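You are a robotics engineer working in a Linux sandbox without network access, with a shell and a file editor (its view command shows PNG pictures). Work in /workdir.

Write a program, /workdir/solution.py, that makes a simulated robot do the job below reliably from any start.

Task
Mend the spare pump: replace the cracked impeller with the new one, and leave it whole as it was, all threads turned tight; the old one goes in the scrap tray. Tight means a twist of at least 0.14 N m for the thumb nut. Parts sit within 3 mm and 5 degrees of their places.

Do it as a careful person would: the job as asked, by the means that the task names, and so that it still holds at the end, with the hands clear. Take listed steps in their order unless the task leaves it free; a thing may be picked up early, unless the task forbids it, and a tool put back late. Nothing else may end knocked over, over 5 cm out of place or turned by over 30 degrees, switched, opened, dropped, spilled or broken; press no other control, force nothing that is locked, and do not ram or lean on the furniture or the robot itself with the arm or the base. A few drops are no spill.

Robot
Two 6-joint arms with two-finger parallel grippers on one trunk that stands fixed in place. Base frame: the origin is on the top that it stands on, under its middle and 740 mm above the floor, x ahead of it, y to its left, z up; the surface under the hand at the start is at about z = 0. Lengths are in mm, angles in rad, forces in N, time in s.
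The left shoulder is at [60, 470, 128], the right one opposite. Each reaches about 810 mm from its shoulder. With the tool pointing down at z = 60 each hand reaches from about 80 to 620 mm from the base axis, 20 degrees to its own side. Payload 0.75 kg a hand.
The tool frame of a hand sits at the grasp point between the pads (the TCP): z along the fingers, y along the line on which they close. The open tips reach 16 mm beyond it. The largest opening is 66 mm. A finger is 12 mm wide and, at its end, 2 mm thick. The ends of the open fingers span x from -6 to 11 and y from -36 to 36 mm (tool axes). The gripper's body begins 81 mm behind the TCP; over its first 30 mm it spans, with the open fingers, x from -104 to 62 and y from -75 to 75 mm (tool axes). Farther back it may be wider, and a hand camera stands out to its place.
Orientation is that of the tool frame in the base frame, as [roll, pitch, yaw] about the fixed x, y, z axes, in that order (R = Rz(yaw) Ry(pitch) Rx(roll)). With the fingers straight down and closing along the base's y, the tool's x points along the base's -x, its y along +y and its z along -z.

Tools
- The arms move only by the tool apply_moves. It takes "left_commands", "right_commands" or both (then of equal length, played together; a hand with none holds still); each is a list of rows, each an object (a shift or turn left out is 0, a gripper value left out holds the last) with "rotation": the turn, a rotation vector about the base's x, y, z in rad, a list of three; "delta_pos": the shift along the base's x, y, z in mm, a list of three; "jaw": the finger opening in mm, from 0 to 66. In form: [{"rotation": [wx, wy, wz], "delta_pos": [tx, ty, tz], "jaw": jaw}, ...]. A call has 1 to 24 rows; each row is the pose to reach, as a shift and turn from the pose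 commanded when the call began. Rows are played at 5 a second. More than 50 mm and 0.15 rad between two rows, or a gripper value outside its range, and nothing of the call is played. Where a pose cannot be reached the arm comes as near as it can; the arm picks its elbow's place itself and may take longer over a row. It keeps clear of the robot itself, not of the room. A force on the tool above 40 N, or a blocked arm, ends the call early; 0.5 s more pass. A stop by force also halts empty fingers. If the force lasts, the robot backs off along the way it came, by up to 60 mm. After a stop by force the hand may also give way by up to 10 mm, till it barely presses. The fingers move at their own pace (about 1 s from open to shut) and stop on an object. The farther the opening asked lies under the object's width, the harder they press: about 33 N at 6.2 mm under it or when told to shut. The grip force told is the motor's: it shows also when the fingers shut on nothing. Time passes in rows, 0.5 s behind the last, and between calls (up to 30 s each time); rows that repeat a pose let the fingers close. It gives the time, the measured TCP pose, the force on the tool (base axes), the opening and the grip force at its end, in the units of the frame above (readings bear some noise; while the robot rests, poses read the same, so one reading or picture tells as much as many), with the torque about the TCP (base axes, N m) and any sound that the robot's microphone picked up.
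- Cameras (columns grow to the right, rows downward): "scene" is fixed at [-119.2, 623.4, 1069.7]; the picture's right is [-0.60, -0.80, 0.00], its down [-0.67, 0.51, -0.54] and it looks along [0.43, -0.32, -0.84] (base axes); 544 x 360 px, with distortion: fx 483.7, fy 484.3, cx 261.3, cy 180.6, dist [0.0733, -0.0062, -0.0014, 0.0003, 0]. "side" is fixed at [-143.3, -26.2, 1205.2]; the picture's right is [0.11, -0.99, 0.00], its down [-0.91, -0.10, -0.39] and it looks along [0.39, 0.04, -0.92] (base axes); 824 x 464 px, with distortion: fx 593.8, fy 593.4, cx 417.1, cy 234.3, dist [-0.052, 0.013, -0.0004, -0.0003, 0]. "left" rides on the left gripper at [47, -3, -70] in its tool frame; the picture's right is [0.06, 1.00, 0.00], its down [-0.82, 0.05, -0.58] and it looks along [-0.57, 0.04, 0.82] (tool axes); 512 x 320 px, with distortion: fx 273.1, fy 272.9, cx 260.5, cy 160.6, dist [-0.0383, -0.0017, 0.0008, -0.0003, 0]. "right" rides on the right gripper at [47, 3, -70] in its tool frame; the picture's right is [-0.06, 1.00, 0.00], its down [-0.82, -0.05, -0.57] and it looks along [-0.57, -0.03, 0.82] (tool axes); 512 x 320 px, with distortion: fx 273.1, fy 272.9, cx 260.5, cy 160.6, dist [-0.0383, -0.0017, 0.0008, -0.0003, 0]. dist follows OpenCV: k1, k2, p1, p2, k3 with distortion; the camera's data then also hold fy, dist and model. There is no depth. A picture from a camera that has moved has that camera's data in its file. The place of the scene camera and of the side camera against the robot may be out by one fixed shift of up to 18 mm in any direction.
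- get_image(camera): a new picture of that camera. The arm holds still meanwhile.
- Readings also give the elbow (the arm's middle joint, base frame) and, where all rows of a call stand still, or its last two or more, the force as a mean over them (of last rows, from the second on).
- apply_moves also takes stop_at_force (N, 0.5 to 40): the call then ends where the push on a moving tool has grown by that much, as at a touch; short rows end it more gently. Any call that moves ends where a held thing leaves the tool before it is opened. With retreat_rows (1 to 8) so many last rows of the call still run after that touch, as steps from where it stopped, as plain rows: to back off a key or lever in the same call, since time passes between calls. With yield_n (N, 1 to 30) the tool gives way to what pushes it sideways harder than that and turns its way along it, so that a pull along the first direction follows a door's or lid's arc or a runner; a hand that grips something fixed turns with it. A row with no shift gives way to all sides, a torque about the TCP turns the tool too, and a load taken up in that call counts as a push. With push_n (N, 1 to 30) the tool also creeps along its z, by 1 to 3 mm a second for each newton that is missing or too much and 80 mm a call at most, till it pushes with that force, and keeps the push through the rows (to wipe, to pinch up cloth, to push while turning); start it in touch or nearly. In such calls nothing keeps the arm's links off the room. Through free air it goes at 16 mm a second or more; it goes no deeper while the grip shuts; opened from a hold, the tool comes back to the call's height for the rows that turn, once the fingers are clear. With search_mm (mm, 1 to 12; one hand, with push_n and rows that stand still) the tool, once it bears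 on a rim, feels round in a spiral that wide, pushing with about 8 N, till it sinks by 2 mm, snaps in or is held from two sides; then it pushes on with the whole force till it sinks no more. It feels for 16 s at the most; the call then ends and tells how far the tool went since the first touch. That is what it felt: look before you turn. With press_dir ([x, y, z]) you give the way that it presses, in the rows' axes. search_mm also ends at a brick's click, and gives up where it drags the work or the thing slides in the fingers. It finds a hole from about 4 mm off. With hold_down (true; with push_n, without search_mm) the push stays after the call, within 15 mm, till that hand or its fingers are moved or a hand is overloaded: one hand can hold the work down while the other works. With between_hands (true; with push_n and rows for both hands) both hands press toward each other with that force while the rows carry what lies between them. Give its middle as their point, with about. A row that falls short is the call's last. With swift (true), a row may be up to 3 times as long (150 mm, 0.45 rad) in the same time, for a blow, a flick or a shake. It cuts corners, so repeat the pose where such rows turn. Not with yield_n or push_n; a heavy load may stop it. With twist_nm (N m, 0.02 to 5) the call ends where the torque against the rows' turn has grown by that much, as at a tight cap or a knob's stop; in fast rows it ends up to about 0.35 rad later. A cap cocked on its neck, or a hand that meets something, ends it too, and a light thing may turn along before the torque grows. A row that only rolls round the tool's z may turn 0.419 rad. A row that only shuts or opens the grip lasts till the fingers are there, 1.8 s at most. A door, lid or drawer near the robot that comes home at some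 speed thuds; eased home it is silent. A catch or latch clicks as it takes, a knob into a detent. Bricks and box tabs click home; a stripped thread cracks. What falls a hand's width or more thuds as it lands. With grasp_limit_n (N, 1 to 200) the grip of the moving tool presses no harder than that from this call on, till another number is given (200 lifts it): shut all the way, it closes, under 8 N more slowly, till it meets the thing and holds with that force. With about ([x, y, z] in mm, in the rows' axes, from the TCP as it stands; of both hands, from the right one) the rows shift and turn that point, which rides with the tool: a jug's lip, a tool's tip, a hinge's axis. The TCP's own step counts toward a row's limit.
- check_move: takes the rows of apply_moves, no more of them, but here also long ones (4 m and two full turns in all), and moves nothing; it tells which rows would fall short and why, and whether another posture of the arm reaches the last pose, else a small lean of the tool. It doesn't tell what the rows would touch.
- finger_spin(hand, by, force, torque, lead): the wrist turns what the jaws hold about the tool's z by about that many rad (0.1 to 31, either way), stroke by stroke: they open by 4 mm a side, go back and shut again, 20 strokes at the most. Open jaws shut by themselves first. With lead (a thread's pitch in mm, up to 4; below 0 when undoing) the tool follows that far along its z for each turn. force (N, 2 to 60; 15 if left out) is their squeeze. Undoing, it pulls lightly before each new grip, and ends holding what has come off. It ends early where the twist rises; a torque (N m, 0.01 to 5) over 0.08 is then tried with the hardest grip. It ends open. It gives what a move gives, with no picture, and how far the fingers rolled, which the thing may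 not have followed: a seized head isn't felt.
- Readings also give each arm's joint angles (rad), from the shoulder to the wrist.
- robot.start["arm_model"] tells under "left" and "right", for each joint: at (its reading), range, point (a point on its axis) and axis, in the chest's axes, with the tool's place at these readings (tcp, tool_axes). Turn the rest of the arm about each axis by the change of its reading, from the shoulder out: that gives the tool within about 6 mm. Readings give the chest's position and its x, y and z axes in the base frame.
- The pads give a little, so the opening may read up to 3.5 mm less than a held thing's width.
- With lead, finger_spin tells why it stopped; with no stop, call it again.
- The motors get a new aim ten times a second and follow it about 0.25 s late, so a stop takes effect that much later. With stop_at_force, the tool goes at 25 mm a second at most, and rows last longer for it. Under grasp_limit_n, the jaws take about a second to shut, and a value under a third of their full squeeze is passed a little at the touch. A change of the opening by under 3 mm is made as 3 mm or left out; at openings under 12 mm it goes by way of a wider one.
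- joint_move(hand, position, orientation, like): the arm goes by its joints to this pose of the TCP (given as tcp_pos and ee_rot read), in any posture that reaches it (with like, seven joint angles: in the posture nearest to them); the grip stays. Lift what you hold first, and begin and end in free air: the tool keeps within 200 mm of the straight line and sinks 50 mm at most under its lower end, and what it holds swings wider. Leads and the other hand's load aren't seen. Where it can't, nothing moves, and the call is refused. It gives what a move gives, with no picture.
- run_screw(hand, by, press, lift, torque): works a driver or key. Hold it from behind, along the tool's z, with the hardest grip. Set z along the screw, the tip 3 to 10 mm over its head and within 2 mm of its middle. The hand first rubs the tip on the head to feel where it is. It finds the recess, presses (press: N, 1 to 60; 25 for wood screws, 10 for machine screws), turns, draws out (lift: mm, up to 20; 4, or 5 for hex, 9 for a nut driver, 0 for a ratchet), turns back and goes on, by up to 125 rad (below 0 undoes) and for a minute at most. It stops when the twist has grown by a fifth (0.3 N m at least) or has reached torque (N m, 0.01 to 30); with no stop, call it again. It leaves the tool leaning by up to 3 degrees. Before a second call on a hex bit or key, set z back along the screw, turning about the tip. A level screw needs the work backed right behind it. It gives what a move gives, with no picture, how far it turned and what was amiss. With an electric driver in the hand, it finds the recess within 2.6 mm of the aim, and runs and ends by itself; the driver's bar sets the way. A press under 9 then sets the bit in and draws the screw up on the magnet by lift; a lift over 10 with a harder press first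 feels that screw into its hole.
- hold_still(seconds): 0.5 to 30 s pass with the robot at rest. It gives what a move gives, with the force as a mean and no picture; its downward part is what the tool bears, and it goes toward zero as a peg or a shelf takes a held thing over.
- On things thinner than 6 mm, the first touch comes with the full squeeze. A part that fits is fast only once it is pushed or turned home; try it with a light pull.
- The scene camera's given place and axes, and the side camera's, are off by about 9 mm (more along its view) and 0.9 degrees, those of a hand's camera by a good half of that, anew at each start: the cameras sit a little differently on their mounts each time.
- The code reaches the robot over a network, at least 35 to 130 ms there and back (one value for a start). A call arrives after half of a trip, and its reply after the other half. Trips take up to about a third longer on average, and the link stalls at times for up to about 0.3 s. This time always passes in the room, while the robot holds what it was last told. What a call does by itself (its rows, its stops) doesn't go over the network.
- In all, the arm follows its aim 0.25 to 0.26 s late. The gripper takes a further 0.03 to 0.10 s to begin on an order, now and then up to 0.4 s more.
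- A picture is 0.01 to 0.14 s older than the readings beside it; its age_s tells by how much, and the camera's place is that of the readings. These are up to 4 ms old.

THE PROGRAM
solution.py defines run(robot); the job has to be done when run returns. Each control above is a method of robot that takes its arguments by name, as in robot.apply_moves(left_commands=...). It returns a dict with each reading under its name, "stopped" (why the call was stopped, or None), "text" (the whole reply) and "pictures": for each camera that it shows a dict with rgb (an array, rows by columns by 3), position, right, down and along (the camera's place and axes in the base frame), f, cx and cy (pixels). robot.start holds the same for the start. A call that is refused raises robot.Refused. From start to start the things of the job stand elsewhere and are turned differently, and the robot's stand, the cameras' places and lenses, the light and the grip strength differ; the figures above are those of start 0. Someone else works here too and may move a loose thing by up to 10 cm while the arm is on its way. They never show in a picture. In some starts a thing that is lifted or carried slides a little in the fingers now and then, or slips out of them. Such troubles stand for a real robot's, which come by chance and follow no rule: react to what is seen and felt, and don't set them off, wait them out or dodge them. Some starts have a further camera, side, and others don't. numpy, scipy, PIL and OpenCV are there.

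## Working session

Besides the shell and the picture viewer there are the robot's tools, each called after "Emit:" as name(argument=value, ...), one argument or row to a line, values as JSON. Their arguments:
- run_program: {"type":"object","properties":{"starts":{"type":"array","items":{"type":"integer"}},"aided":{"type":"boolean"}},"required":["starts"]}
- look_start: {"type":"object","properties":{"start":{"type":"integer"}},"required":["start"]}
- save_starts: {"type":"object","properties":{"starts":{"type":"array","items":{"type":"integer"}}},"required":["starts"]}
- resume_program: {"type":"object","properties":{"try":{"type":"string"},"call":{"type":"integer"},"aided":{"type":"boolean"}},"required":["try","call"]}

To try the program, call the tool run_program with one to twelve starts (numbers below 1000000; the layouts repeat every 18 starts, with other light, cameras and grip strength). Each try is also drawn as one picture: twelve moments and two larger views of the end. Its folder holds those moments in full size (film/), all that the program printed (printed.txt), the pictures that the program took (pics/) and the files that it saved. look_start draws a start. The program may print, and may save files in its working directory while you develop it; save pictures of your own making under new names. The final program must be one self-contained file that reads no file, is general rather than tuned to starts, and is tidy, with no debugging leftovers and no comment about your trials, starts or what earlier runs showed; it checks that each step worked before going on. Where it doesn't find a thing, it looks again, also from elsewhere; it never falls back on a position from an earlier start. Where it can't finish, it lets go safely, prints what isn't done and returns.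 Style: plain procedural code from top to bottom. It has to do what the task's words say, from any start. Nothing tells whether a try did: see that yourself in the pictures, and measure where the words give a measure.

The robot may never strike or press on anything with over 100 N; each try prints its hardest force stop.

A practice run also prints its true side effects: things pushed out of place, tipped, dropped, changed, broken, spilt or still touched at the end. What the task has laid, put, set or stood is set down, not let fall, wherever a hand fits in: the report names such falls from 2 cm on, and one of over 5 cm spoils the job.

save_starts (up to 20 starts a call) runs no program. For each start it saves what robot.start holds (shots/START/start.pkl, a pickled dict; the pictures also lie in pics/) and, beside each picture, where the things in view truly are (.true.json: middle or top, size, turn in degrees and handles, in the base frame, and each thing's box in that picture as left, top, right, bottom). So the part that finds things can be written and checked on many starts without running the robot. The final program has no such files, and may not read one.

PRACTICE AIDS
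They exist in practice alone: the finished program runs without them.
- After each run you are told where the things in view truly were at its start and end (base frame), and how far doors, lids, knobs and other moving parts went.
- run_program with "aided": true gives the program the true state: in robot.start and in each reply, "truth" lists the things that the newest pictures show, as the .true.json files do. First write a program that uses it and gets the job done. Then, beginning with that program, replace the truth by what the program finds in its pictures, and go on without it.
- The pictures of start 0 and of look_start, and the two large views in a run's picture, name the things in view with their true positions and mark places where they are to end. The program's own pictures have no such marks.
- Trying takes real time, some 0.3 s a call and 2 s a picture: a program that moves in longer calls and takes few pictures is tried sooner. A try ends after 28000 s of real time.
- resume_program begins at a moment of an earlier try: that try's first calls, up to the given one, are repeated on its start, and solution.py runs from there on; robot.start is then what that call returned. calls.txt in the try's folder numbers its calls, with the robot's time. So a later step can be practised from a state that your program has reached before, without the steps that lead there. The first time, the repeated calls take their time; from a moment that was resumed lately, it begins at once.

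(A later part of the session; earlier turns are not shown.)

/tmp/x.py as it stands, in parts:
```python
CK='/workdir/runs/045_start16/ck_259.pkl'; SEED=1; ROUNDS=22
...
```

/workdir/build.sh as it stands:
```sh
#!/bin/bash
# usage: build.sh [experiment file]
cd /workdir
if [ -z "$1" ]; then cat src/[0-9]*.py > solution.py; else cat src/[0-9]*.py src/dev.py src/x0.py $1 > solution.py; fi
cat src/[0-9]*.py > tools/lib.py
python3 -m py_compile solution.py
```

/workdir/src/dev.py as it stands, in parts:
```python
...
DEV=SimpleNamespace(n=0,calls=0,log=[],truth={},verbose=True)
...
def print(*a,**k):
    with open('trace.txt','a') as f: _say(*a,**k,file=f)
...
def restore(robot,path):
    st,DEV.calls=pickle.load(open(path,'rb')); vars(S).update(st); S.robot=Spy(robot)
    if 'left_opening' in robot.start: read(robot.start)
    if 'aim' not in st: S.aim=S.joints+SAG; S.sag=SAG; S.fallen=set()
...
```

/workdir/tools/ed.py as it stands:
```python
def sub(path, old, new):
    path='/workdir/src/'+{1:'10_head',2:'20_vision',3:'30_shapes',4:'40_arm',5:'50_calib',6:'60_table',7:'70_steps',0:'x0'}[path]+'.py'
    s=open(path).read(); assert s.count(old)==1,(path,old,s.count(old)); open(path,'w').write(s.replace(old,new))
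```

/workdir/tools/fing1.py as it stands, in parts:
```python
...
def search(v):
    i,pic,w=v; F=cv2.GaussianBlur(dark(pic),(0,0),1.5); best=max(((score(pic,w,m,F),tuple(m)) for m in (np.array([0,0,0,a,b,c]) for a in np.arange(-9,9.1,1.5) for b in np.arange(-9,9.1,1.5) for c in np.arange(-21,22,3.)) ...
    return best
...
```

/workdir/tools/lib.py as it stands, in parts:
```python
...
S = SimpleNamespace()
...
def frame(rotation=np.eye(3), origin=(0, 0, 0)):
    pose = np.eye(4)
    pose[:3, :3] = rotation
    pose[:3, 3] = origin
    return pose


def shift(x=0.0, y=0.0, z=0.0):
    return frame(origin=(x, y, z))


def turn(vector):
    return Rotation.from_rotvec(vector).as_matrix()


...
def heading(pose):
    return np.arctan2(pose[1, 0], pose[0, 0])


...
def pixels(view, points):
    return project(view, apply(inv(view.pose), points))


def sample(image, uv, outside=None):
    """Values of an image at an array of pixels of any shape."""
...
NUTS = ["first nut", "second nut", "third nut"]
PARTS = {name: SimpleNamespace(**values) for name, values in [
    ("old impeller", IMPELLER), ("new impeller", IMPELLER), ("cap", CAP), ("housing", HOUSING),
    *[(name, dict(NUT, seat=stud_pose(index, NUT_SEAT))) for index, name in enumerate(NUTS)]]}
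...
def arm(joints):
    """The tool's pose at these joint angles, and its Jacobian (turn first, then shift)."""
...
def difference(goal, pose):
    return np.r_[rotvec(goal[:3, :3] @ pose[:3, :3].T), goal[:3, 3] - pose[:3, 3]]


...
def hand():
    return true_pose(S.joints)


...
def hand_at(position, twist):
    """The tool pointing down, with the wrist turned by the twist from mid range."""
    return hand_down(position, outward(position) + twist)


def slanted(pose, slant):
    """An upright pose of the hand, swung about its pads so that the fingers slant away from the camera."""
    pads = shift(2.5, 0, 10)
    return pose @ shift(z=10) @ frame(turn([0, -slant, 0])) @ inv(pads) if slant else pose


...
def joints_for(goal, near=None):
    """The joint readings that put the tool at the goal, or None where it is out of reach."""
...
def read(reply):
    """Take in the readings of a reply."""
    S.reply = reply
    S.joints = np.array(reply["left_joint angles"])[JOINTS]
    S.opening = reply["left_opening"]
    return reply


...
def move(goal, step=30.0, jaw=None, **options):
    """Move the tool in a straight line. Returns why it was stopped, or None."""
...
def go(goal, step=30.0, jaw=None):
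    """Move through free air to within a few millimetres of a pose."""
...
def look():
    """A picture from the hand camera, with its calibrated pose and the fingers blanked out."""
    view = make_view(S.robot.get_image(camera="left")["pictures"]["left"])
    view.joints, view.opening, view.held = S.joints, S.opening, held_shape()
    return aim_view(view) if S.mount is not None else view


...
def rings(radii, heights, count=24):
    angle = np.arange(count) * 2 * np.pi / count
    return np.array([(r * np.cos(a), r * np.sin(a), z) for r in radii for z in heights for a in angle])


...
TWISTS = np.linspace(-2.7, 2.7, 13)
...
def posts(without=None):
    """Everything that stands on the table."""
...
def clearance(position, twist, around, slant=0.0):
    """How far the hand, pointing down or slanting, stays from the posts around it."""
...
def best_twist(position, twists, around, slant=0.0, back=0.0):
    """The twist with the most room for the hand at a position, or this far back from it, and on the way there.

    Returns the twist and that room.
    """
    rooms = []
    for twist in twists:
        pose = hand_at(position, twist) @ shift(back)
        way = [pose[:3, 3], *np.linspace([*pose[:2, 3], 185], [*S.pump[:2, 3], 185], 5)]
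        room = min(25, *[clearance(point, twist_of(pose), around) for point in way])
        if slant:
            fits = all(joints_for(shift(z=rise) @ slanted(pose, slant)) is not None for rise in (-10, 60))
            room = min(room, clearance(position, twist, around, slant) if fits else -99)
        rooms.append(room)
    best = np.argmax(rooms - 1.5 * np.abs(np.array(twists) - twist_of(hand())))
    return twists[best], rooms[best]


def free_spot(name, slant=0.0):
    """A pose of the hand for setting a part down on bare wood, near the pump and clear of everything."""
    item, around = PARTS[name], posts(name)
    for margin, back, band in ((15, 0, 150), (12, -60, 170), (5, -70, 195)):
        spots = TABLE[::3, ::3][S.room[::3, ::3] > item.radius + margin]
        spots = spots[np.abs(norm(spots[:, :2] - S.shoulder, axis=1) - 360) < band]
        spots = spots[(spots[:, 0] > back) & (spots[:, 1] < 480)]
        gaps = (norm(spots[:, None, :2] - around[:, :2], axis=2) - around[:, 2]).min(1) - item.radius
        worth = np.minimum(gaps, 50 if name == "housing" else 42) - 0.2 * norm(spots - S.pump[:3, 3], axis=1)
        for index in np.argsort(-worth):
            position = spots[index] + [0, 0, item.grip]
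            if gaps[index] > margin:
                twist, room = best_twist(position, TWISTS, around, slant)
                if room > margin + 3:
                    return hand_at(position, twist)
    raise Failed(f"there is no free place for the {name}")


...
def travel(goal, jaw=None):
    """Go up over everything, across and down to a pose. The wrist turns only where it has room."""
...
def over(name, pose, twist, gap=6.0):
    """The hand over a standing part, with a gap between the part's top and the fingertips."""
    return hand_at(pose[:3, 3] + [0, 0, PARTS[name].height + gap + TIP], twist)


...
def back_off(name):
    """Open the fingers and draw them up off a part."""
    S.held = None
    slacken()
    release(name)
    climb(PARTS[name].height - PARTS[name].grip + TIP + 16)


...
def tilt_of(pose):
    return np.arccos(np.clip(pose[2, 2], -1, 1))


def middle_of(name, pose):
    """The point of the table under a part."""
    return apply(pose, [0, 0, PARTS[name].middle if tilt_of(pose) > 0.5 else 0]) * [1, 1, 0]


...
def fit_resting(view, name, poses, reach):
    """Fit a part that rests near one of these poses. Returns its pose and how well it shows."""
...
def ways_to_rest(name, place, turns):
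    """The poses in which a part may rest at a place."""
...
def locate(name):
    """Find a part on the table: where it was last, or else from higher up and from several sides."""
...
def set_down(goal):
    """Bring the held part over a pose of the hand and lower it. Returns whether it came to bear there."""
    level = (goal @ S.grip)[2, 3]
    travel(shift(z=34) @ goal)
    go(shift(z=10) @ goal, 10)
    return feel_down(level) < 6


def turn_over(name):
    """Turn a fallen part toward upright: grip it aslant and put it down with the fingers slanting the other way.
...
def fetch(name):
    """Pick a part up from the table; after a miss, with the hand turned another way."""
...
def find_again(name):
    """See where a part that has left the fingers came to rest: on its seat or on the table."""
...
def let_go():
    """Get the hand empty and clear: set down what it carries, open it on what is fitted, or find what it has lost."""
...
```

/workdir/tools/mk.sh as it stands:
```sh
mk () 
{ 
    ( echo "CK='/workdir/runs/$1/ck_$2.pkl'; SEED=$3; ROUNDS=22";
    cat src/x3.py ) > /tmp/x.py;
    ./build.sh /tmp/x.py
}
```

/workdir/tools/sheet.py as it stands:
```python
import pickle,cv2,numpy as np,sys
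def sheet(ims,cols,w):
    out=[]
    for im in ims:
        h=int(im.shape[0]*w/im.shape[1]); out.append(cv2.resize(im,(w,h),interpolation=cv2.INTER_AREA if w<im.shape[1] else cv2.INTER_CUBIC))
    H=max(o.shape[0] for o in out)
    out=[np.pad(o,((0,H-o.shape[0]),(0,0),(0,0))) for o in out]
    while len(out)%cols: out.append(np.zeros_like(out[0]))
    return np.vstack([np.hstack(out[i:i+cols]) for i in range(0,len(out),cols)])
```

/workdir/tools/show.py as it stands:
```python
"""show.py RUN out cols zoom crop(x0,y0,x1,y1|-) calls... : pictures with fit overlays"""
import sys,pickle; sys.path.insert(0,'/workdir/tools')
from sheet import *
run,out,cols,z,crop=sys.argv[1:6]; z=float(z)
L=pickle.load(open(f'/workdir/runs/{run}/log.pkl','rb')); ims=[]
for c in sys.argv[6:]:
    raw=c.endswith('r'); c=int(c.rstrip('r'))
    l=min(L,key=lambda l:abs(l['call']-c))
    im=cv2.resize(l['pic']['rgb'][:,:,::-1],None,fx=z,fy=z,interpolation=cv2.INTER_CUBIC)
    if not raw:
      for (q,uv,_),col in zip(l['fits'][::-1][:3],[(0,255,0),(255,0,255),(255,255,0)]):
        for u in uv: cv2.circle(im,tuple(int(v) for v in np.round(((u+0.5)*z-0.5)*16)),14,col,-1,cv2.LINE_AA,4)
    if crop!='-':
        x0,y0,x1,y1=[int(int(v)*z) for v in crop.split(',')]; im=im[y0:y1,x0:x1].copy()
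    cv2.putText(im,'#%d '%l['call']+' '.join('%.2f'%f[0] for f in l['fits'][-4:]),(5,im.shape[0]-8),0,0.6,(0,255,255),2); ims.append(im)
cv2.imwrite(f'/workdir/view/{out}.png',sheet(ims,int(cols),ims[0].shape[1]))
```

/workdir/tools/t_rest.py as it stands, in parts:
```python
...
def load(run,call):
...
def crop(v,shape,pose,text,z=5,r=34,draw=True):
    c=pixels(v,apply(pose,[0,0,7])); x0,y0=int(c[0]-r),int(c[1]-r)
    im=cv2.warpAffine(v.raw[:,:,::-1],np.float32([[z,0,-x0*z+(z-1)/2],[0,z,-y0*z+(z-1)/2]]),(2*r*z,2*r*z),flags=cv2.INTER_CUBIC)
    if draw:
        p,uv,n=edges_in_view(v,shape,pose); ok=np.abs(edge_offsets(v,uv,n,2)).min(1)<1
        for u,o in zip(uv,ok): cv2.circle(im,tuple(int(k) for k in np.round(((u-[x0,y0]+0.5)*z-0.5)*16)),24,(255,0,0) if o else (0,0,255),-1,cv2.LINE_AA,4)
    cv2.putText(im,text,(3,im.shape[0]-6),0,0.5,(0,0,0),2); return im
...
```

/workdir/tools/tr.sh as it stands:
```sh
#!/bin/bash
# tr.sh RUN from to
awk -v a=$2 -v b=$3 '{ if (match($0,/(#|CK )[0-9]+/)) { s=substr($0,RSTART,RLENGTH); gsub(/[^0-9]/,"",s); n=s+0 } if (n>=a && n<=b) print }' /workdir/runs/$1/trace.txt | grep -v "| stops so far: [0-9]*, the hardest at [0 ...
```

View /workdir/view/out.png

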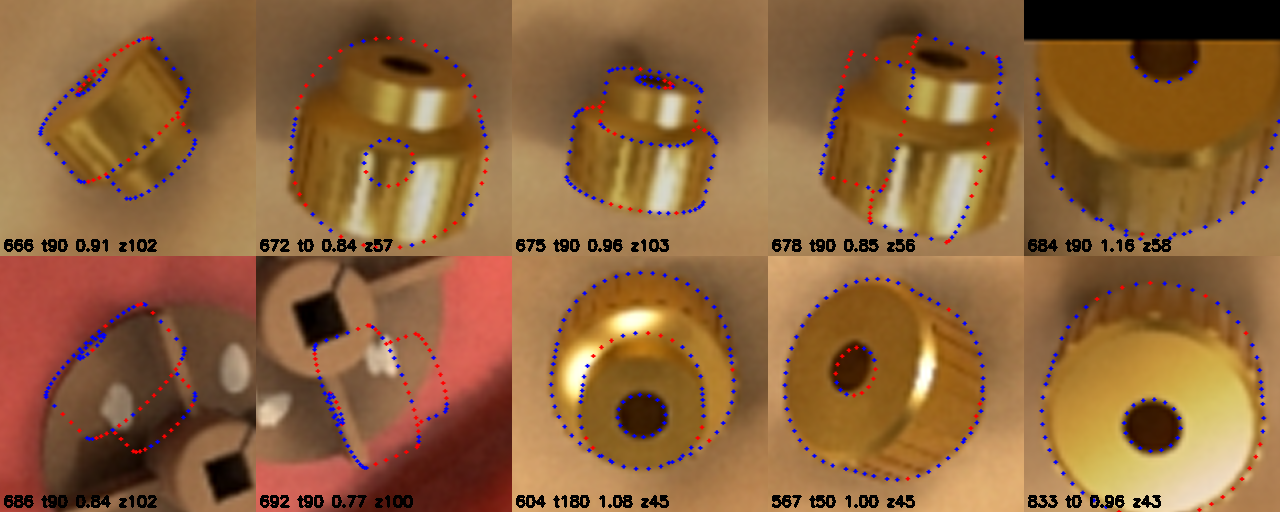

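```bash
cd /workdir && tools/tr.sh 041_start4 655 720 170 | grep -v "pump fit\|roll(" | sed 's/lean.*yaw/yaw/' | cut -c1-150 | head -30; cat > tools/t_col2.py <<'E'
from t_rest import *
for d in sorted(glob.glob('/workdir/runs/04[25]*')):
    run=d.split('/')[-1]; out={}
    for m in re.finditer(r'#(\d+) fit_resting (.*?) share (\S+) \[(.*?)\]',open(d+'/trace.txt').read()):
        name=m.group(2)
        if not PARTS[name].tilts or float(m.group(3))<0.7: continue
        v,l=load(run,int(m.group(1))); place=np.array(m.group(4).split(),float)*[1,1,0]
        uv=[pixels(v,place+[0,0,PARTS[name].middle]+rings([k*PARTS[name].radius],[0])) for k in (0.55,1.8)]
        out.setdefault(name[-3:],[]).append([np.median(sample(v.colour,u),0)[2] for u in uv])
    print(run,*['%s in %.2f..%.2f out %.2f..%.2f'%(k,np.min(x,0)[0],np.max(x,0)[0],np.min(x,0)[1],np.max(x,0)[1]) for k,x in out.items()])
E
cd tools; python3 t_col2.py
```

```text
 #656 fit_resting second nut share 0.00 [199.47 285.97 0. ] moved [ 9.86 -5.29 0. ] tilt 0 yaw 0.0
 likely second nut [array([161.48, 260.06])]
 #666 fit_resting second nut share 0.98 [170.23 255.51 10.32] moved [-1.59 -0.8 0. ] tilt 90 yaw 154.9
 #672 fit_resting second nut share 0.98 [170.95 254.09 10.31] moved [ 0.74 -1.36 0. ] tilt 90 yaw -24.9
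CK 672 == screw_on second nut 
 #675 fit_resting second nut share 0.92 [171.39 254.9 10.3 ] moved [0.45 0.84 0. ] tilt 90 yaw 151.8
 #678 fit_resting second nut share 1.00 [170.66 255.1 10.25] moved [-0.75 0.16 0. ] tilt 90 yaw -24.7
CK 678 == turn_over second nut 
 #684 fit_resting second nut share 1.11 [168.63 254.55 10.31] moved [-2.07 -0.64 0. ] tilt 90 yaw -21.5
 #685 t1106 line_up(10, 1.0) hand [-90.06 113.87 45.54] yaw-21.1 F [-0.8, -0.5, 1.7] Tz 0.1 jaw 36.0 lead [ 0.1 -2.7 -2.1]
 #686 t1108 lower_to(20.17,) 1.0 hand [-90.26 114.93 20.35] yaw-21.1 F [-1.2, -0.4, 2.5] Tz 0.13 jaw 36.0 lead [-0.2 -3.2 -1.4]
 #687 t1109 grasp() 1.0 hand [-90.26 114.93 20.35] yaw-21.1 F [-0.4, -0.5, 4.6] Tz 0.0 jaw 19.6 lead [-0.2 -3.2 -1.4]
 #696 t1127 feel_down(-1.9,) 3.3 hand [-141.17 -16.31 20.22] yaw148.4 F [-2.0, 1.1, 7.1] Tz 0.14 jaw 19.6 lead [-0.2 -1.7 -4.1]
 #704 fit_resting second nut share 1.10 [108.6 127.69 -0. ] moved [ 2.26 1.46 -0. ] tilt 0 yaw -0.2
 #706 fit_resting second nut share 1.03 [108.58 127.53 -0. ] moved [-0.02 -0.15 -0. ] tilt 0 yaw 1.6
 #708 fit_resting second nut share 1.14 [108.27 127.63 -0. ] moved [-0.32 0.1 0. ] tilt 0 yaw 3.1
 #710 t1144 line_up() hand [-132.93 -19.11 36.76] yaw149.2 F [0.6, -0.3, 2.2] Tz 0.01 jaw 30.4 lead [ 2.4 -2.7 -1. ]
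 #713 t1146 lower_to(22.0,) 1.0 hand [-132.61 -19.21 22.57] yaw149.4 F [-0.1, -0.6, 2.1] Tz 0.03 jaw 30.4 lead [ 2.1 -2.5 -2.5]
 #714 t1148 grasp() 1.0 hand [-132.25 -19.06 21.76] yaw148.8 F [0.0, -1.2, 11.3] Tz -0.01 jaw 19.4 lead [ 1.7 -2.7 -1.7]
 #720 fit_grip share 0.93 [-0.83 -0.01 21.72] tilt [-0.13 0.15] yaw -34.2
042_start10 nut in 0.24..0.26 out 0.08..0.09 cap in 0.39..0.46 out 0.09..0.10
042_start11 nut in 0.20..0.21 out 0.04..0.07 cap in 0.34..0.34 out 0.05..0.05
042_start12 nut in 0.21..0.22 out 0.05..0.07 cap in 0.43..0.44 out 0.06..0.06
042_start15 nut in 0.22..0.23 out 0.06..0.08 cap in 0.39..0.44 out 0.07..0.07
042_start5 nut in 0.22..0.24 out 0.05..0.07 cap in 0.40..0.50 out 0.07..0.07
042_start6 nut in 0.21..0.23 out 0.05..0.07 cap in 0.33..0.42 out 0.06..0.07
042_start7 nut in 0.21..0.22 out 0.04..0.07 cap in 0.34..0.41 out 0.05..0.07
045_start0 nut in 0.21..0.23 out 0.04..0.07 cap in 0.37..0.41 out 0.06..0.06
045_start1 nut in 0.23..0.25 out 0.06..0.09 cap in 0.41..0.44 out 0.07..0.08
045_start11 nut in 0.20..0.22 out 0.04..0.08 cap in 0.28..0.38 out 0.05..0.06
045_start13 nut in 0.21..0.22 out 0.04..0.06 cap in 0.36..0.45 out 0.05..0.06
045_start14 nut in 0.23..0.24 out 0.06..0.11 cap in 0.30..0.42 out 0.06..0.07
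045_start15 nut in 0.22..0.24 out 0.06..0.09 cap in 0.34..0.43 out 0.07..0.09
045_start16 nut in -0.25..0.24 out -0.28..0.07 cap in 0.39..0.46 out 0.06..0.06
045_start2 nut in 0.20..0.21 out 0.04..0.05 cap in 0.43..0.44 out 0.05..0.05
045_start3 nut in 0.21..0.22 out 0.04..0.07 cap in 0.35..0.42 out 0.05..0.06
045_start9 nut in 0.21..0.23 out 0.05..0.06 cap in 0.40..0.47 out 0.06..0.06
```

```bash
cd /workdir/tools && python3 - <<'E'
from ed import sub
sub(7,'(inside[2] - outside[2] > 0.06)','(inside[2] > max(outside[2] + 0.06, 0.13))')
E
cd .. && cat > src/x3.py <<'E'
@guarded
def run(robot):
    restore(robot,CK)
    DEV.verbose=False
    rng=np.random.default_rng(SEED); S.correction=frame()
    alive=['cap']+NUTS
    for k in range(ROUNDS):
        name='cap' if k%4>1 and 'cap' in alive else [n for n in alive if n!='cap'][0]
        try:
            fetch(name); print('GOT',name)
            spot=free_spot(name,0.7); travel(shift(z=40)@spot)
            g=slanted(shift(z=rng.uniform(15,70))@spot,rng.choice([0.7,-0.6]))
            if joints_for(g) is not None: move(g)
            print('TOSS',k,name); find_again(name)
        except Failed as e:
            print('drop',name,e); alive.remove(name); let_go()
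            if alive in([],['cap']): break
E
sed -i 's/ROUNDS=22/ROUNDS=16/' tools/mk.sh; . tools/mk.sh; mk 045_start13 291 2
```

```text
(no output)
```

Emit:
resume_program(
  try="045_start13",
  call=291,
)

```text
start 13: the program ran to its end; ended at 803 s after 199 calls; force stops 0; side effects: none; picture: runs/047_start13/film.png
truly, at the start (base frame, mm): new impeller middle [10.0, 244.0, 11.0], turned 152.0 degrees; pump housing middle [145.0, 150.0, 117.0], turned -90.0 degrees; thumb nut middle [198.0, 150.0, 132.0], turned -90.0 degrees; thumb nut middle [130.0, 194.0, 132.0], turned -90.0 degrees; thumb nut middle [130.0, 106.0, 132.0], turned -90.0 degrees; scrap top [135.0, -70.0, 4.0], turned -90.0 degrees; leaflet middle [387.0, 385.0, 133.0], turned -77.0 degrees
truly, at the end (base frame, mm): new impeller middle [10.0, 244.0, 11.0], turned 152.0 degrees; pump housing middle [324.0, 56.0, 34.0], turned -72.0 degrees; shaft cap middle [210.0, 317.0, 7.0], turned 173.0 degrees; thumb nut middle [170.0, 284.0, 11.0], turned 131.0 degrees; thumb nut middle [262.0, 260.0, 8.0], turned -43.0 degrees; thumb nut middle [223.0, 20.0, 8.0], turned 144.0 degrees; cracked impeller middle [150.0, 150.0, 96.0], turned -90.0 degrees; scrap top [135.0, -70.0, 4.0], turned -90.0 degrees; leaflet middle [387.0, 385.0, 133.0], turned -77.0 degrees; scrap tray middle [135.0, -70.0, 14.0], turned -90.0 degrees
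EXC at 489 Refused('row 1 steps farther than a row can; nothing moved')
```

```bash
cd /workdir && cat > tools/toss.py <<'E'
import re,sys
out=''
for l in open('/workdir/runs/%s/trace.txt'%sys.argv[1]):
    m=re.search(r'#(\d+) fit_resting (.*?) share (\S+) .* tilt (\d+) yaw (\S+)',l)
    if m: out+=' #%s:t%s%s/%s'%(m.group(1),m.group(4),'y%.0f'%float(m.group(5)) if 20<int(m.group(4))<160 else '',m.group(3))
    elif l.startswith('TOSS'): out+='\n'+l.strip()
    elif 'turn_over' in l and l.startswith('CK'): out+=' TURN'
    elif l.startswith('GOT'): out+=' GOT'
    elif 'likely' in l: out+=' WIDE'
    elif re.search(r'(grasp\(\)|lower_to\(.*?\)) 0.0',l): out+=' MISS'
    elif 'FAILED' in l or 'passed its limit' in l or 'Error' in l: out+=' '+l.strip()[:120]
print(out)
E
python3 tools/toss.py 047_start13
```

```text
 #295:t0/1.17 #297:t0/1.16 #303:t0/0.92 GOT
TOSS 0 first nut #321:t50y54/1.15 #327:t50y54/1.15 #330:t50y52/1.15 #333:t50y54/1.20 TURN #339:t50y54/1.10 #361:t0/1.03 #366:t0/1.02 #368:t0/1.05 GOT
TOSS 1 first nut #385:t90y-63/0.81 #390:t90y33/0.86 #395:t0/1.20 #397:t0/1.13 #403:t0/1.20 GOT
TOSS 2 cap #419:t0/0.00 WIDE #428:t0/0.99 #434:t90y-126/1.01 #437:t90y-37/1.01 #440:t90y-143/0.96 TURN #446:t90y-138/0.99 #468:t0/0.92 #471:t90y87/1.03 TURN #473:t90y88/1.06 MISS MISS
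```

```bash
cd /workdir && tools/tr.sh 047_start13 440 500 220 | sed 's/Tz [-0-9.]* //'; tail -22 runs/047_start13/trace.txt | grep -v "^   #" | cut -c1-150;  python3 tools/show.py 047_start13 out 5 2 190,50,330,190 385r 390r 395r 428r 434r 437r 440r 446r 468r 471r 473r
```

```text
 #440 fit_resting cap share 0.96 [218.01 240.09 7.6 ] moved [-3.07 -0.72 0. ] tilt 90 yaw -143.4
CK 440 == turn_over cap 
 #443 t738 roll(-0.42,) hand [ 74.58 98.55 187.3 ] lean [ 1.89 -0.59] yaw45.2 F [1.5, -3.3, 1.8] jaw 27.8 lead [-1.4 -1.2 -0.5]
 #446 fit_resting cap share 0.99 [218.51 239.73 7.6 ] moved [ 0.6 -0.46 0. ] tilt 90 yaw -138.5
 #448 t745 line_up(10, 1.0) hand [71.66 98.35 43.96] lean [-0.36 -0.21] yaw44.5 F [0.3, 0.0, 1.8] jaw 32.9 lead [ 3.1 -1.5 -1.4]
 #451 t748 lower_to(21.3,) 1.0 hand [73.06 98.33 21.39] lean [ 0. -0.17] yaw44.4 F [-0.4, -1.3, 2.2] jaw 32.9 lead [ 1.6 -1.3 -2.6]
 #452 t750 grasp() 1.0 hand [72.94 98.51 20.83] lean [-0.06 -0.08] yaw44.4 F [0.2, 1.8, 1.7] jaw 12.9 lead [ 1.7 -1.5 -2. ]
 #455 t757 roll(2.66,) hand [ 70.5 100.99 189.39] lean [ 0.64 -0.75] yaw-107.8 F [0.7, -1.5, -0.4] jaw 12.9 lead [ 1.9 -1.3 3.7]
 #462 t767 feel_down(7.08,) 0.3 hand [ 59.93 170.05 20.61] lean [-0.07 -0.22] yaw-100.3 F [-1.8, 0.9, 15.8] jaw 12.9 lead [ 1.9 -0.5 -3.9]
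 #468 fit_resting cap share 0.92 [203.38 307.02 0. ] moved [-1.71 -0.79 0. ] tilt 0 yaw -0.3
 #471 fit_resting cap share 1.03 [204.29 301.36 7.59] moved [1.84 0.27 0. ] tilt 90 yaw 86.6
CK 471 == turn_over cap 
 #473 fit_resting cap share 1.06 [202.65 306.73 7.55] moved [-2.07 5.43 0. ] tilt 90 yaw 88.1
 #474 apply_moves | left hand out of reach, approached as far as the arm can: row 5 (row 5: the arm would meet the robot's body; short by 4.0 mm and 0.017 rad)
 #475 apply_moves | left hand out of reach, approached as far as the arm can: row 5 (row 5: the arm would meet the robot's body; short by 6.0 mm and 0.017 rad)
 #476 apply_moves | left hand out of reach, approached as far as the arm can: row 6 (row 6: the arm would meet the robot's body; short by 3.0 mm and 0.0 rad)
 #477 apply_moves | left hand out of reach, approached as far as the arm can: row 6 (row 6: the arm would meet the robot's body; short by 3.0 mm and 0.017 rad)
 #478 apply_moves | left hand out of reach, approached as far as the arm can: row 5 (row 5: the arm would meet the robot's body; short by 3.0 mm and 0.0 rad)
 #480 apply_moves | left hand out of reach, approached as far as the arm can: row 5 (row 5: the arm would meet the robot's body; short by 3.0 mm and 0.017 rad)
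 #481 apply_moves | left hand out of reach, approached as far as the arm can: row 5 (row 5: the arm would meet the robot's body; short by 3.0 mm and 0.0 rad)
 #482 apply_moves | left hand out of reach, approached as far as the arm can: row 5 (row 5: the arm would meet the robot's body; short by 3.0 mm and 0.0 rad)
 #482 t796 line_up(10, 1.0) hand [ 60.11 178.96 49.73] lean [ -5.56 -40. ] yaw-98.0 F [1.5, 0.7, 2.6] jaw 32.9 lead [ 3.1 0.8 -2.9]
 #483 apply_moves | left hand out of reach, approached as far as the arm can: row 1 (row 1: the arm would meet the robot's body; short by 4.0 mm and 0.0 rad)
 #484 apply_moves | left hand out of reach, approached as far as the arm can: row 1 (row 1: the arm would meet the robot's body; short by 3.0 mm and 0.0 rad)
 #485 apply_moves | left hand out of reach, approached as far as the arm can: row 1 (row 1: the arm would meet the robot's body; short by 4.0 mm and 0.0 rad)
 #486 apply_moves | left hand out of reach, approached as far as the arm can: row 1 (row 1: the arm would meet the robot's body; short by 5.0 mm and 0.0 rad)
 #487 apply_moves | left hand out of reach, approached as far as the arm can: row 1 (row 1: the arm would meet the robot's body; short by 5.0 mm and 0.017 rad)
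 #488 apply_moves | left hand out of reach, approached as far as the arm can: row 1 (row 1: the arm would meet the robot's body; short by 6.0 mm and 0.017 rad)
 #488 t801 lower_to(20.17,) 0.0 hand [ 59.34 179. 49.39] lean [ -5.64 -39.99] yaw-98.0 F [0.6, -0.1, 1.3] jaw 32.9 lead [-106.5 60.4 -158.4]
 #489 t802 grasp() 0.0 hand [ 59.64 179.17 49.2 ] lean [ -5.55 -39.94] yaw-97.6 F [0.7, 1.3, 0.4] jaw 0.0 lead [-106.8 60.2 -158.2]
Traceback (most recent call last):
 File "solution.py", line 1704, in run
 try: f(robot)
 ~^^^^^^^
 File "solution.py", line 1753, in run
 fetch(name); print('GOT',name)
 ~~~~~^^^^^^
 File "solution.py", line 1212, in fetch
 turn_over(name)
 ~~~~~~~~~^^^^^^
 File "solution.py", line 1714, in g
 r=f(*a,**k)
 File "solution.py", line 1201, in turn_over
 back_off(name)
 ~~~~~~~~^^^^^^
 File "solution.py", line 991, in back_off
 slacken()
 ~~~~~~~^^
 File "solution.py", line 589, in slacken
 play([2 * S.joints + S.sag - S.aim])
 ~~~~^^^^^^^^^^^^^^^^^^^^^^^^^^^^^^^^
 File "solution.py", line 509, in play
 stopped = command(rows, aims[first + len(rows) - 1], **options)
 File "solution.py", line 487, in command
 stopped = read(S.robot.apply_moves(left_commands=rows, **options))["stopped"]
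 ~~~~~~~~~~~~~~~~~~~^^^^^^^^^^^^^^^^^^^^^^^^^^^^^^^
 File "solution.py", line 1662, in g
 r=f(**kw); DEV.calls+=1
Refused: row 1 steps farther than a row can; nothing moved

    back_off(name)
    ~~~~~~~~^^^^^^
  File "solution.py", line 991, in back_off
    slacken()
    ~~~~~~~^^
  File "solution.py", line 589, in slacken
    play([2 * S.joints + S.sag - S.aim])
    ~~~~^^^^^^^^^^^^^^^^^^^^^^^^^^^^^^^^
  File "solution.py", line 509, in play
    stopped = command(rows, aims[first + len(rows) - 1], **options)
  File "solution.py", line 487, in command
    stopped = read(S.robot.apply_moves(left_commands=rows, **options))["stopped"]
                   ~~~~~~~~~~~~~~~~~~~^^^^^^^^^^^^^^^^^^^^^^^^^^^^^^^
  File "solution.py", line 1662, in g
    r=f(**kw); DEV.calls+=1
           ~~~~~~~~~~~~^^
Refused: row 1 steps farther than a row can; nothing moved
```

View /workdir/view/out.png

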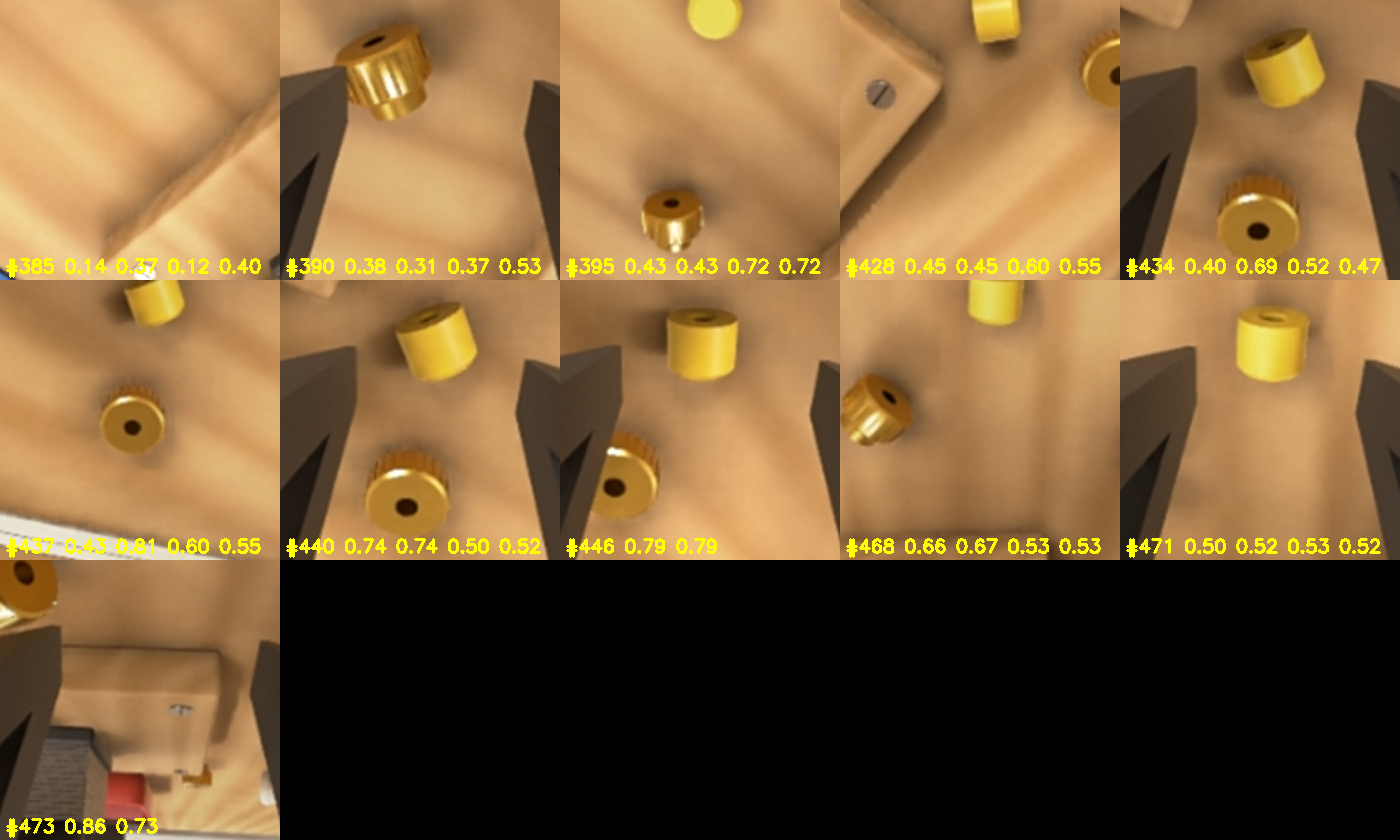

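```bash
cd /workdir && cat > src/x2.py <<'E'
@guarded
def run(robot):
    restore(robot,'/workdir/runs/045_start13/ck_291.pkl')
    DEV.verbose=False; S.correction=frame()
    go(hand_at([300,250,200],0))
    first=True
    for slant in (0.78,-0.63,0):
      for r in (150,180,210,240,270,300,340,400,480):
        line=''
        for tw in TWISTS:
            g=slanted(hand_at([60+r*np.cos(-0.8),470+r*np.sin(-0.8),14],tw),slant)
            j=joints_for(g)
            if j is None: line+=' -'; continue
            up=joints_for(shift(z=100)@g); up=j if up is None else up
            rows=[]
            for q in [*np.linspace(S.joints,up,9)[1:],j]:
                d=difference(arm(q)[0],arm(S.aim)[0]); rows.append({"rotation":d[:3].tolist(),"delta_pos":d[3:].tolist()})
            try: rep=robot.check_move(left_commands=rows)
            except robot.Refused as e: line+=' R'; continue
            t=rep['text']
            if first and 'body' in t: print(rep); first=False
            line+=' B' if 'body' in t else ' s' if 'short' in t else ' .'
        print(slant,r,line)
    print(rep)
E
./build.sh src/x2.py
```

```text
(no output)
```

Emit:
resume_program(
  try="045_start13",
  call=291,
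)

```text
start 13: the program ran to its end; ended at 563 s after 328 calls; force stops 0; side effects: none; picture: runs/048_start13/film.png
truly, at the start (base frame, mm): new impeller middle [10.0, 244.0, 11.0], turned 152.0 degrees; pump housing middle [145.0, 150.0, 117.0], turned -90.0 degrees; thumb nut middle [198.0, 150.0, 132.0], turned -90.0 degrees; thumb nut middle [130.0, 194.0, 132.0], turned -90.0 degrees; thumb nut middle [130.0, 106.0, 132.0], turned -90.0 degrees; scrap top [135.0, -70.0, 4.0], turned -90.0 degrees; leaflet middle [387.0, 385.0, 133.0], turned -77.0 degrees
truly, at the end (base frame, mm): new impeller middle [10.0, 244.0, 11.0], turned 152.0 degrees; pump housing middle [324.0, 56.0, 34.0], turned -72.0 degrees; shaft cap middle [235.0, 319.0, 6.0], turned -134.0 degrees; thumb nut middle [177.0, 284.0, 8.0], turned -14.0 degrees; thumb nut middle [262.0, 260.0, 8.0], turned -43.0 degrees; thumb nut middle [223.0, 20.0, 8.0], turned 144.0 degrees; cracked impeller middle [150.0, 150.0, 96.0], turned -90.0 degrees; scrap top [135.0, -70.0, 4.0], turned -90.0 degrees; leaflet middle [387.0, 385.0, 133.0], turned -77.0 degrees; scrap tray middle [135.0, -70.0, 14.0], turned -90.0 degrees
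```

```bash
cd /workdir && cut -c1-400 runs/048_start13/trace.txt
```

```text
{'stopped': None, 'text': "left hand would fall short: row 9 (row 9: the arm would meet the robot's body; short by 89.0 mm and 0.035 rad; no clear posture reaches the last pose from here; it does with the tool turned by [0.332, 0.192, -0.349] rad about the base axes)", 'left hand would fall short': "row 9 (row 9: the arm would meet the robot's body; short by 89.0 mm and 0.035 rad; no clear posture
0.78 150  - . B B B - - - B B . . -
0.78 180  - . . B B - - - B B . . -
0.78 210  - . . . B B - B B . . . -
0.78 240  . . . . . . - . . . . . -
0.78 270  . . . . . . . . . . . . .
0.78 300  . . . . . . . . . . . . .
0.78 340  . . . . . . . . . . . . .
0.78 400  . . . . . . . . . . . . .
0.78 480  - . . . . . . . . . . . -
-0.63 150  - B B . . . . . . B B B -
-0.63 180  - B B . . . . . . . B B -
-0.63 210  B B . . . . . . . . . B B
-0.63 240  B . . . . . . . . . . . B
-0.63 270  . . . . . . . . . . . . .
-0.63 300  . . . . . . . . . . . . .
-0.63 340  . . . . . . . . . . . . .
-0.63 400  . . . . . . . . . . . . .
-0.63 480  . . . . . - - - . . . . .
0 150  B B B B B B . B B B B B B
0 180  . . . . . . . . . . . . .
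0 210  . . . . . . . . . . . . .
0 240  . . . . . . . . . . . . .
0 270  . . . . . . . . . . . . .
0 300  . . . . . . . . . . . . .
0 340  . . . . . . . . . . . . .
0 400  . . . . . . . . . . . . .
0 480  . . . . . . . . . . . . .
{'stopped': None, 'text': 'every row is in reach', 'every row is in reach': '', 'pictures': {}}
```

```bash
cd /workdir/tools && python3 - <<'E'
from ed import sub
sub(4,'''    stopped = read(S.robot.apply_moves(left_commands=rows, **options))["stopped"]
    if stopped or "push_n" in options:
''','''    reply = read(S.robot.apply_moves(left_commands=rows, **options))
    stopped = reply["stopped"] or ("out of reach" if "out of reach" in reply["text"] else None)
    if stopped or "push_n" in options:
''')
sub(6,'''            fits = all(joints_for(shift(z=rise) @ slanted(pose, slant)) is not None for rise in (-10, 60))
            room = min(room, clearance(position, twist, around, slant) if fits else -99)
''','''            fits = all(joints_for(shift(z=rise) @ slanted(pose, slant)) is not None for rise in (-10, 60))
            fits = fits and norm(position[:2] - S.shoulder) > 270
            room = min(room, clearance(position, twist, around, slant) if fits else -99)
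''')
sub(6,'(5, -70, 195)','(5, -70, 180)')
E
cd .. && grep -h "out of reach" runs/04[125]*/trace.txt | cut -c1-200 | head; cat > src/x2.py <<'E'
@guarded
def run(robot):
    restore(robot,'/workdir/runs/045_start13/ck_291.pkl')
    DEV.verbose=False; S.correction=frame(); name='cap'
    flip=shift(z=6)@frame(turn([np.pi,0,0]))@shift(z=-6)
    def views(tag):
        for tw in (-2,-0.5,1,2.5):
            for gap in (70,25):
                p=over(name,shift(*middle_of(name,S.places[name])),0,gap)[:3,3]
                if clearance(p,tw,posts(name))<5: continue
                travel(hand_at(p,tw),66 if gap>50 else 28); print(tag,end='')
                fit_resting(look(),name,ways_to_rest(name,middle_of(name,S.places[name]),24),20)
    fetch(name); spot=free_spot(name,0.78); set_down(spot); S.places[name]=hand()@S.grip; back_off(name); locate(name)
    views('UP')
    S.places[name]=S.places[name]@flip; turn_over(name); p=S.places[name]; locate(name); views('SIDE')
    q=S.places[name]
    S.places[name]=q if q[:3,2]@p[:3,2]>0 else q@flip
    turn_over(name); locate(name); views('DOWN')
E
./build.sh src/x2.py
```

```text
(no output)
```

Emit:
resume_program(
  try="045_start13",
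  call=291,
)

```text
start 13: the program ran to its end; ended at 818 s after 206 calls; force stops 0; side effects: none; picture: runs/049_start13/film.png
truly, at the start (base frame, mm): new impeller middle [10.0, 244.0, 11.0], turned 152.0 degrees; pump housing middle [145.0, 150.0, 117.0], turned -90.0 degrees; thumb nut middle [198.0, 150.0, 132.0], turned -90.0 degrees; thumb nut middle [130.0, 194.0, 132.0], turned -90.0 degrees; thumb nut middle [130.0, 106.0, 132.0], turned -90.0 degrees; scrap top [135.0, -70.0, 4.0], turned -90.0 degrees; leaflet middle [387.0, 385.0, 133.0], turned -77.0 degrees
truly, at the end (base frame, mm): new impeller middle [10.0, 244.0, 11.0], turned 152.0 degrees; pump housing middle [324.0, 56.0, 34.0], turned -72.0 degrees; shaft cap middle [18.0, 147.0, 7.0], turned -85.0 degrees; thumb nut middle [177.0, 284.0, 8.0], turned -14.0 degrees; thumb nut middle [262.0, 260.0, 8.0], turned -43.0 degrees; thumb nut middle [223.0, 20.0, 8.0], turned 144.0 degrees; cracked impeller middle [150.0, 150.0, 96.0], turned -90.0 degrees; scrap top [135.0, -70.0, 4.0], turned -90.0 degrees; scrap tray middle [135.0, -70.0, 14.0], turned -90.0 degrees; leaflet middle [387.0, 385.0, 133.0], turned -77.0 degrees
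```

```bash
cd /workdir && grep "^UP\|^SIDE\|^DOWN\|FAILED\|CK\|Error" runs/049_start13/trace.txt | sed 's/  */ /g; s/fit_resting cap //; s/moved.*\] //' | cut -c1-150
```

```text
UP #329 share 1.20 [-14.06 140.82 -0. ] tilt 0 yaw 1.4
UP #331 share 1.17 [-14.93 141.85 0. ] tilt 0 yaw -4.3
UP #338 share 1.20 [-13.19 142.67 -0. ] tilt 0 yaw 3.3
UP #340 share 1.20 [-14.74 141.66 0.02] tilt 0 yaw -12.6
UP #347 share 1.13 [-14.6 141.9 0.01] tilt 0 yaw 7.5
UP #349 share 1.14 [-14.4 141.97 0. ] tilt 0 yaw 1.2
UP #356 share 1.17 [-14.52 141.33 0. ] tilt 0 yaw 3.1
UP #358 share 1.16 [-14.51 142.02 0. ] tilt 0 yaw 1.9
CK 358 == turn_over cap 
SIDE #401 share 1.01 [ -7.45 135.66 7.6 ] tilt 90 yaw -114.7
SIDE #403 share 1.03 [ -9.78 141.15 7.59] tilt 90 yaw -27.6
SIDE #409 share 0.98 [ -0.24 136.6 7.6 ] tilt 90 yaw -10.5
SIDE #411 share 1.13 [-10.03 142.14 7.6 ] tilt 90 yaw -10.5
SIDE #418 share 0.96 [ -0.69 137.87 7.58] tilt 90 yaw -27.7
SIDE #420 share 0.94 [ -9.2 135.46 7.6 ] tilt 90 yaw -118.0
SIDE #426 share 0.91 [-11.38 141.15 7.6 ] tilt 90 yaw -26.5
SIDE #428 share 1.01 [ -1.02 137.09 7.58] tilt 90 yaw -26.8
CK 428 == turn_over cap 
DOWN #468 share 1.01 [ -1.52 139.63 7.61] tilt 90 yaw 0.4
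DOWN #470 share 0.91 [ -2.36 140.6 7.58] tilt 90 yaw -2.0
DOWN #477 share 0.94 [ 7.93 141.31 7.57] tilt 90 yaw 179.5
DOWN #479 share 1.01 [ -2.54 140.79 7.59] tilt 90 yaw 0.5
DOWN #486 share 1.20 [ 7.82 141.28 7.6 ] tilt 90 yaw -178.6
DOWN #488 share 1.18 [ 7.02 141.96 7.58] tilt 90 yaw -179.4
DOWN #495 share 1.18 [ 7.06 140.4 7.6 ] tilt 90 yaw -178.0
DOWN #497 share 1.18 [ 7. 141.33 7.59] tilt 90 yaw -178.2
```

```bash
cd /workdir/tools && cat > t_cap.py <<'E'
from t_rest import *
ims=[]
for c,place in [(c,(-5,139)) for c in (401,403,409,411,418,420,426,428)]+[(c,(2,141)) for c in (470,477,479,488)]+[(331,(-14,142)),(349,(-14,142)),(358,(-14,142))]:
    v,l=load('049_start13',c)
    p,s=fit_resting(v,'cap',ways_to_rest('cap',np.r_[place,0],24),20)
    ims.append(crop(v,PARTS['cap'].fallen if tilt_of(p)>0.5 else PARTS['cap'].shape,p,'%s t%.0f y%.0f %.2f'%(c,np.degrees(tilt_of(p)),np.degrees(heading(p)),s),z=4,r=32))
cv2.imwrite('/workdir/view/out.png',sheet(ims,5,ims[0].shape[1]))
E
OMP_NUM_THREADS=1 python3 t_cap.py; cd ..; tools/tr.sh 049_start13 428 466 200 | grep -v "roll(" | sed 's/Tz [-0-9.]* //'
```

```text
SIDE #428 fit_resting cap share 1.01 [ -1.02 137.09 7.58] moved [ 0.46 -0.06 0. ] tilt 90 yaw -26.8
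CK 428 == turn_over cap 
 #434 fit_resting cap share 0.72 [-11.17 142.33 7.64] moved [1.25 0.26 0. ] tilt 90 yaw 153.9
 #439 t736 line_up(10, 1.0) hand [-143.85 -6.38 45.26] lean [-0.22 -0.3 ] yaw-25.2 F [-0.5, -1.2, 2.3] jaw 32.6 lead [ 1.4 -3.1 -1. ]
 #442 t740 lower_to(21.3,) 1.0 hand [-142.39 -6.03 21.45] lean [-0.2 -0.3] yaw-24.9 F [0.3, -1.3, 2.8] jaw 32.6 lead [-0.1 -3.3 -2.8]
 #443 t741 grasp() 1.0 hand [-142.36 -5.82 20.77] lean [-0.18 -0.19] yaw-24.9 F [-0.6, 1.0, 3.6] jaw 13.3 lead [-0.1 -3.5 -2.1]
 #453 t770 feel_down(7.15,) 0.4 hand [-137.68 -4.37 20.73] lean [ 0.08 -0.29] yaw-177.6 F [0.0, 1.3, 14.4] jaw 13.3 lead [-1. -3.5 -4.3]
 #459 fit_resting cap share 0.99 [ -1.7 140.48 7.6 ] moved [ 2.15 -0.14 0. ] tilt 90 yaw 1.2
 #462 fit_resting cap share 0.99 [ 3. 133.96 7.61] moved [-1.61 -0.83 0. ] tilt 90 yaw 92.0
```

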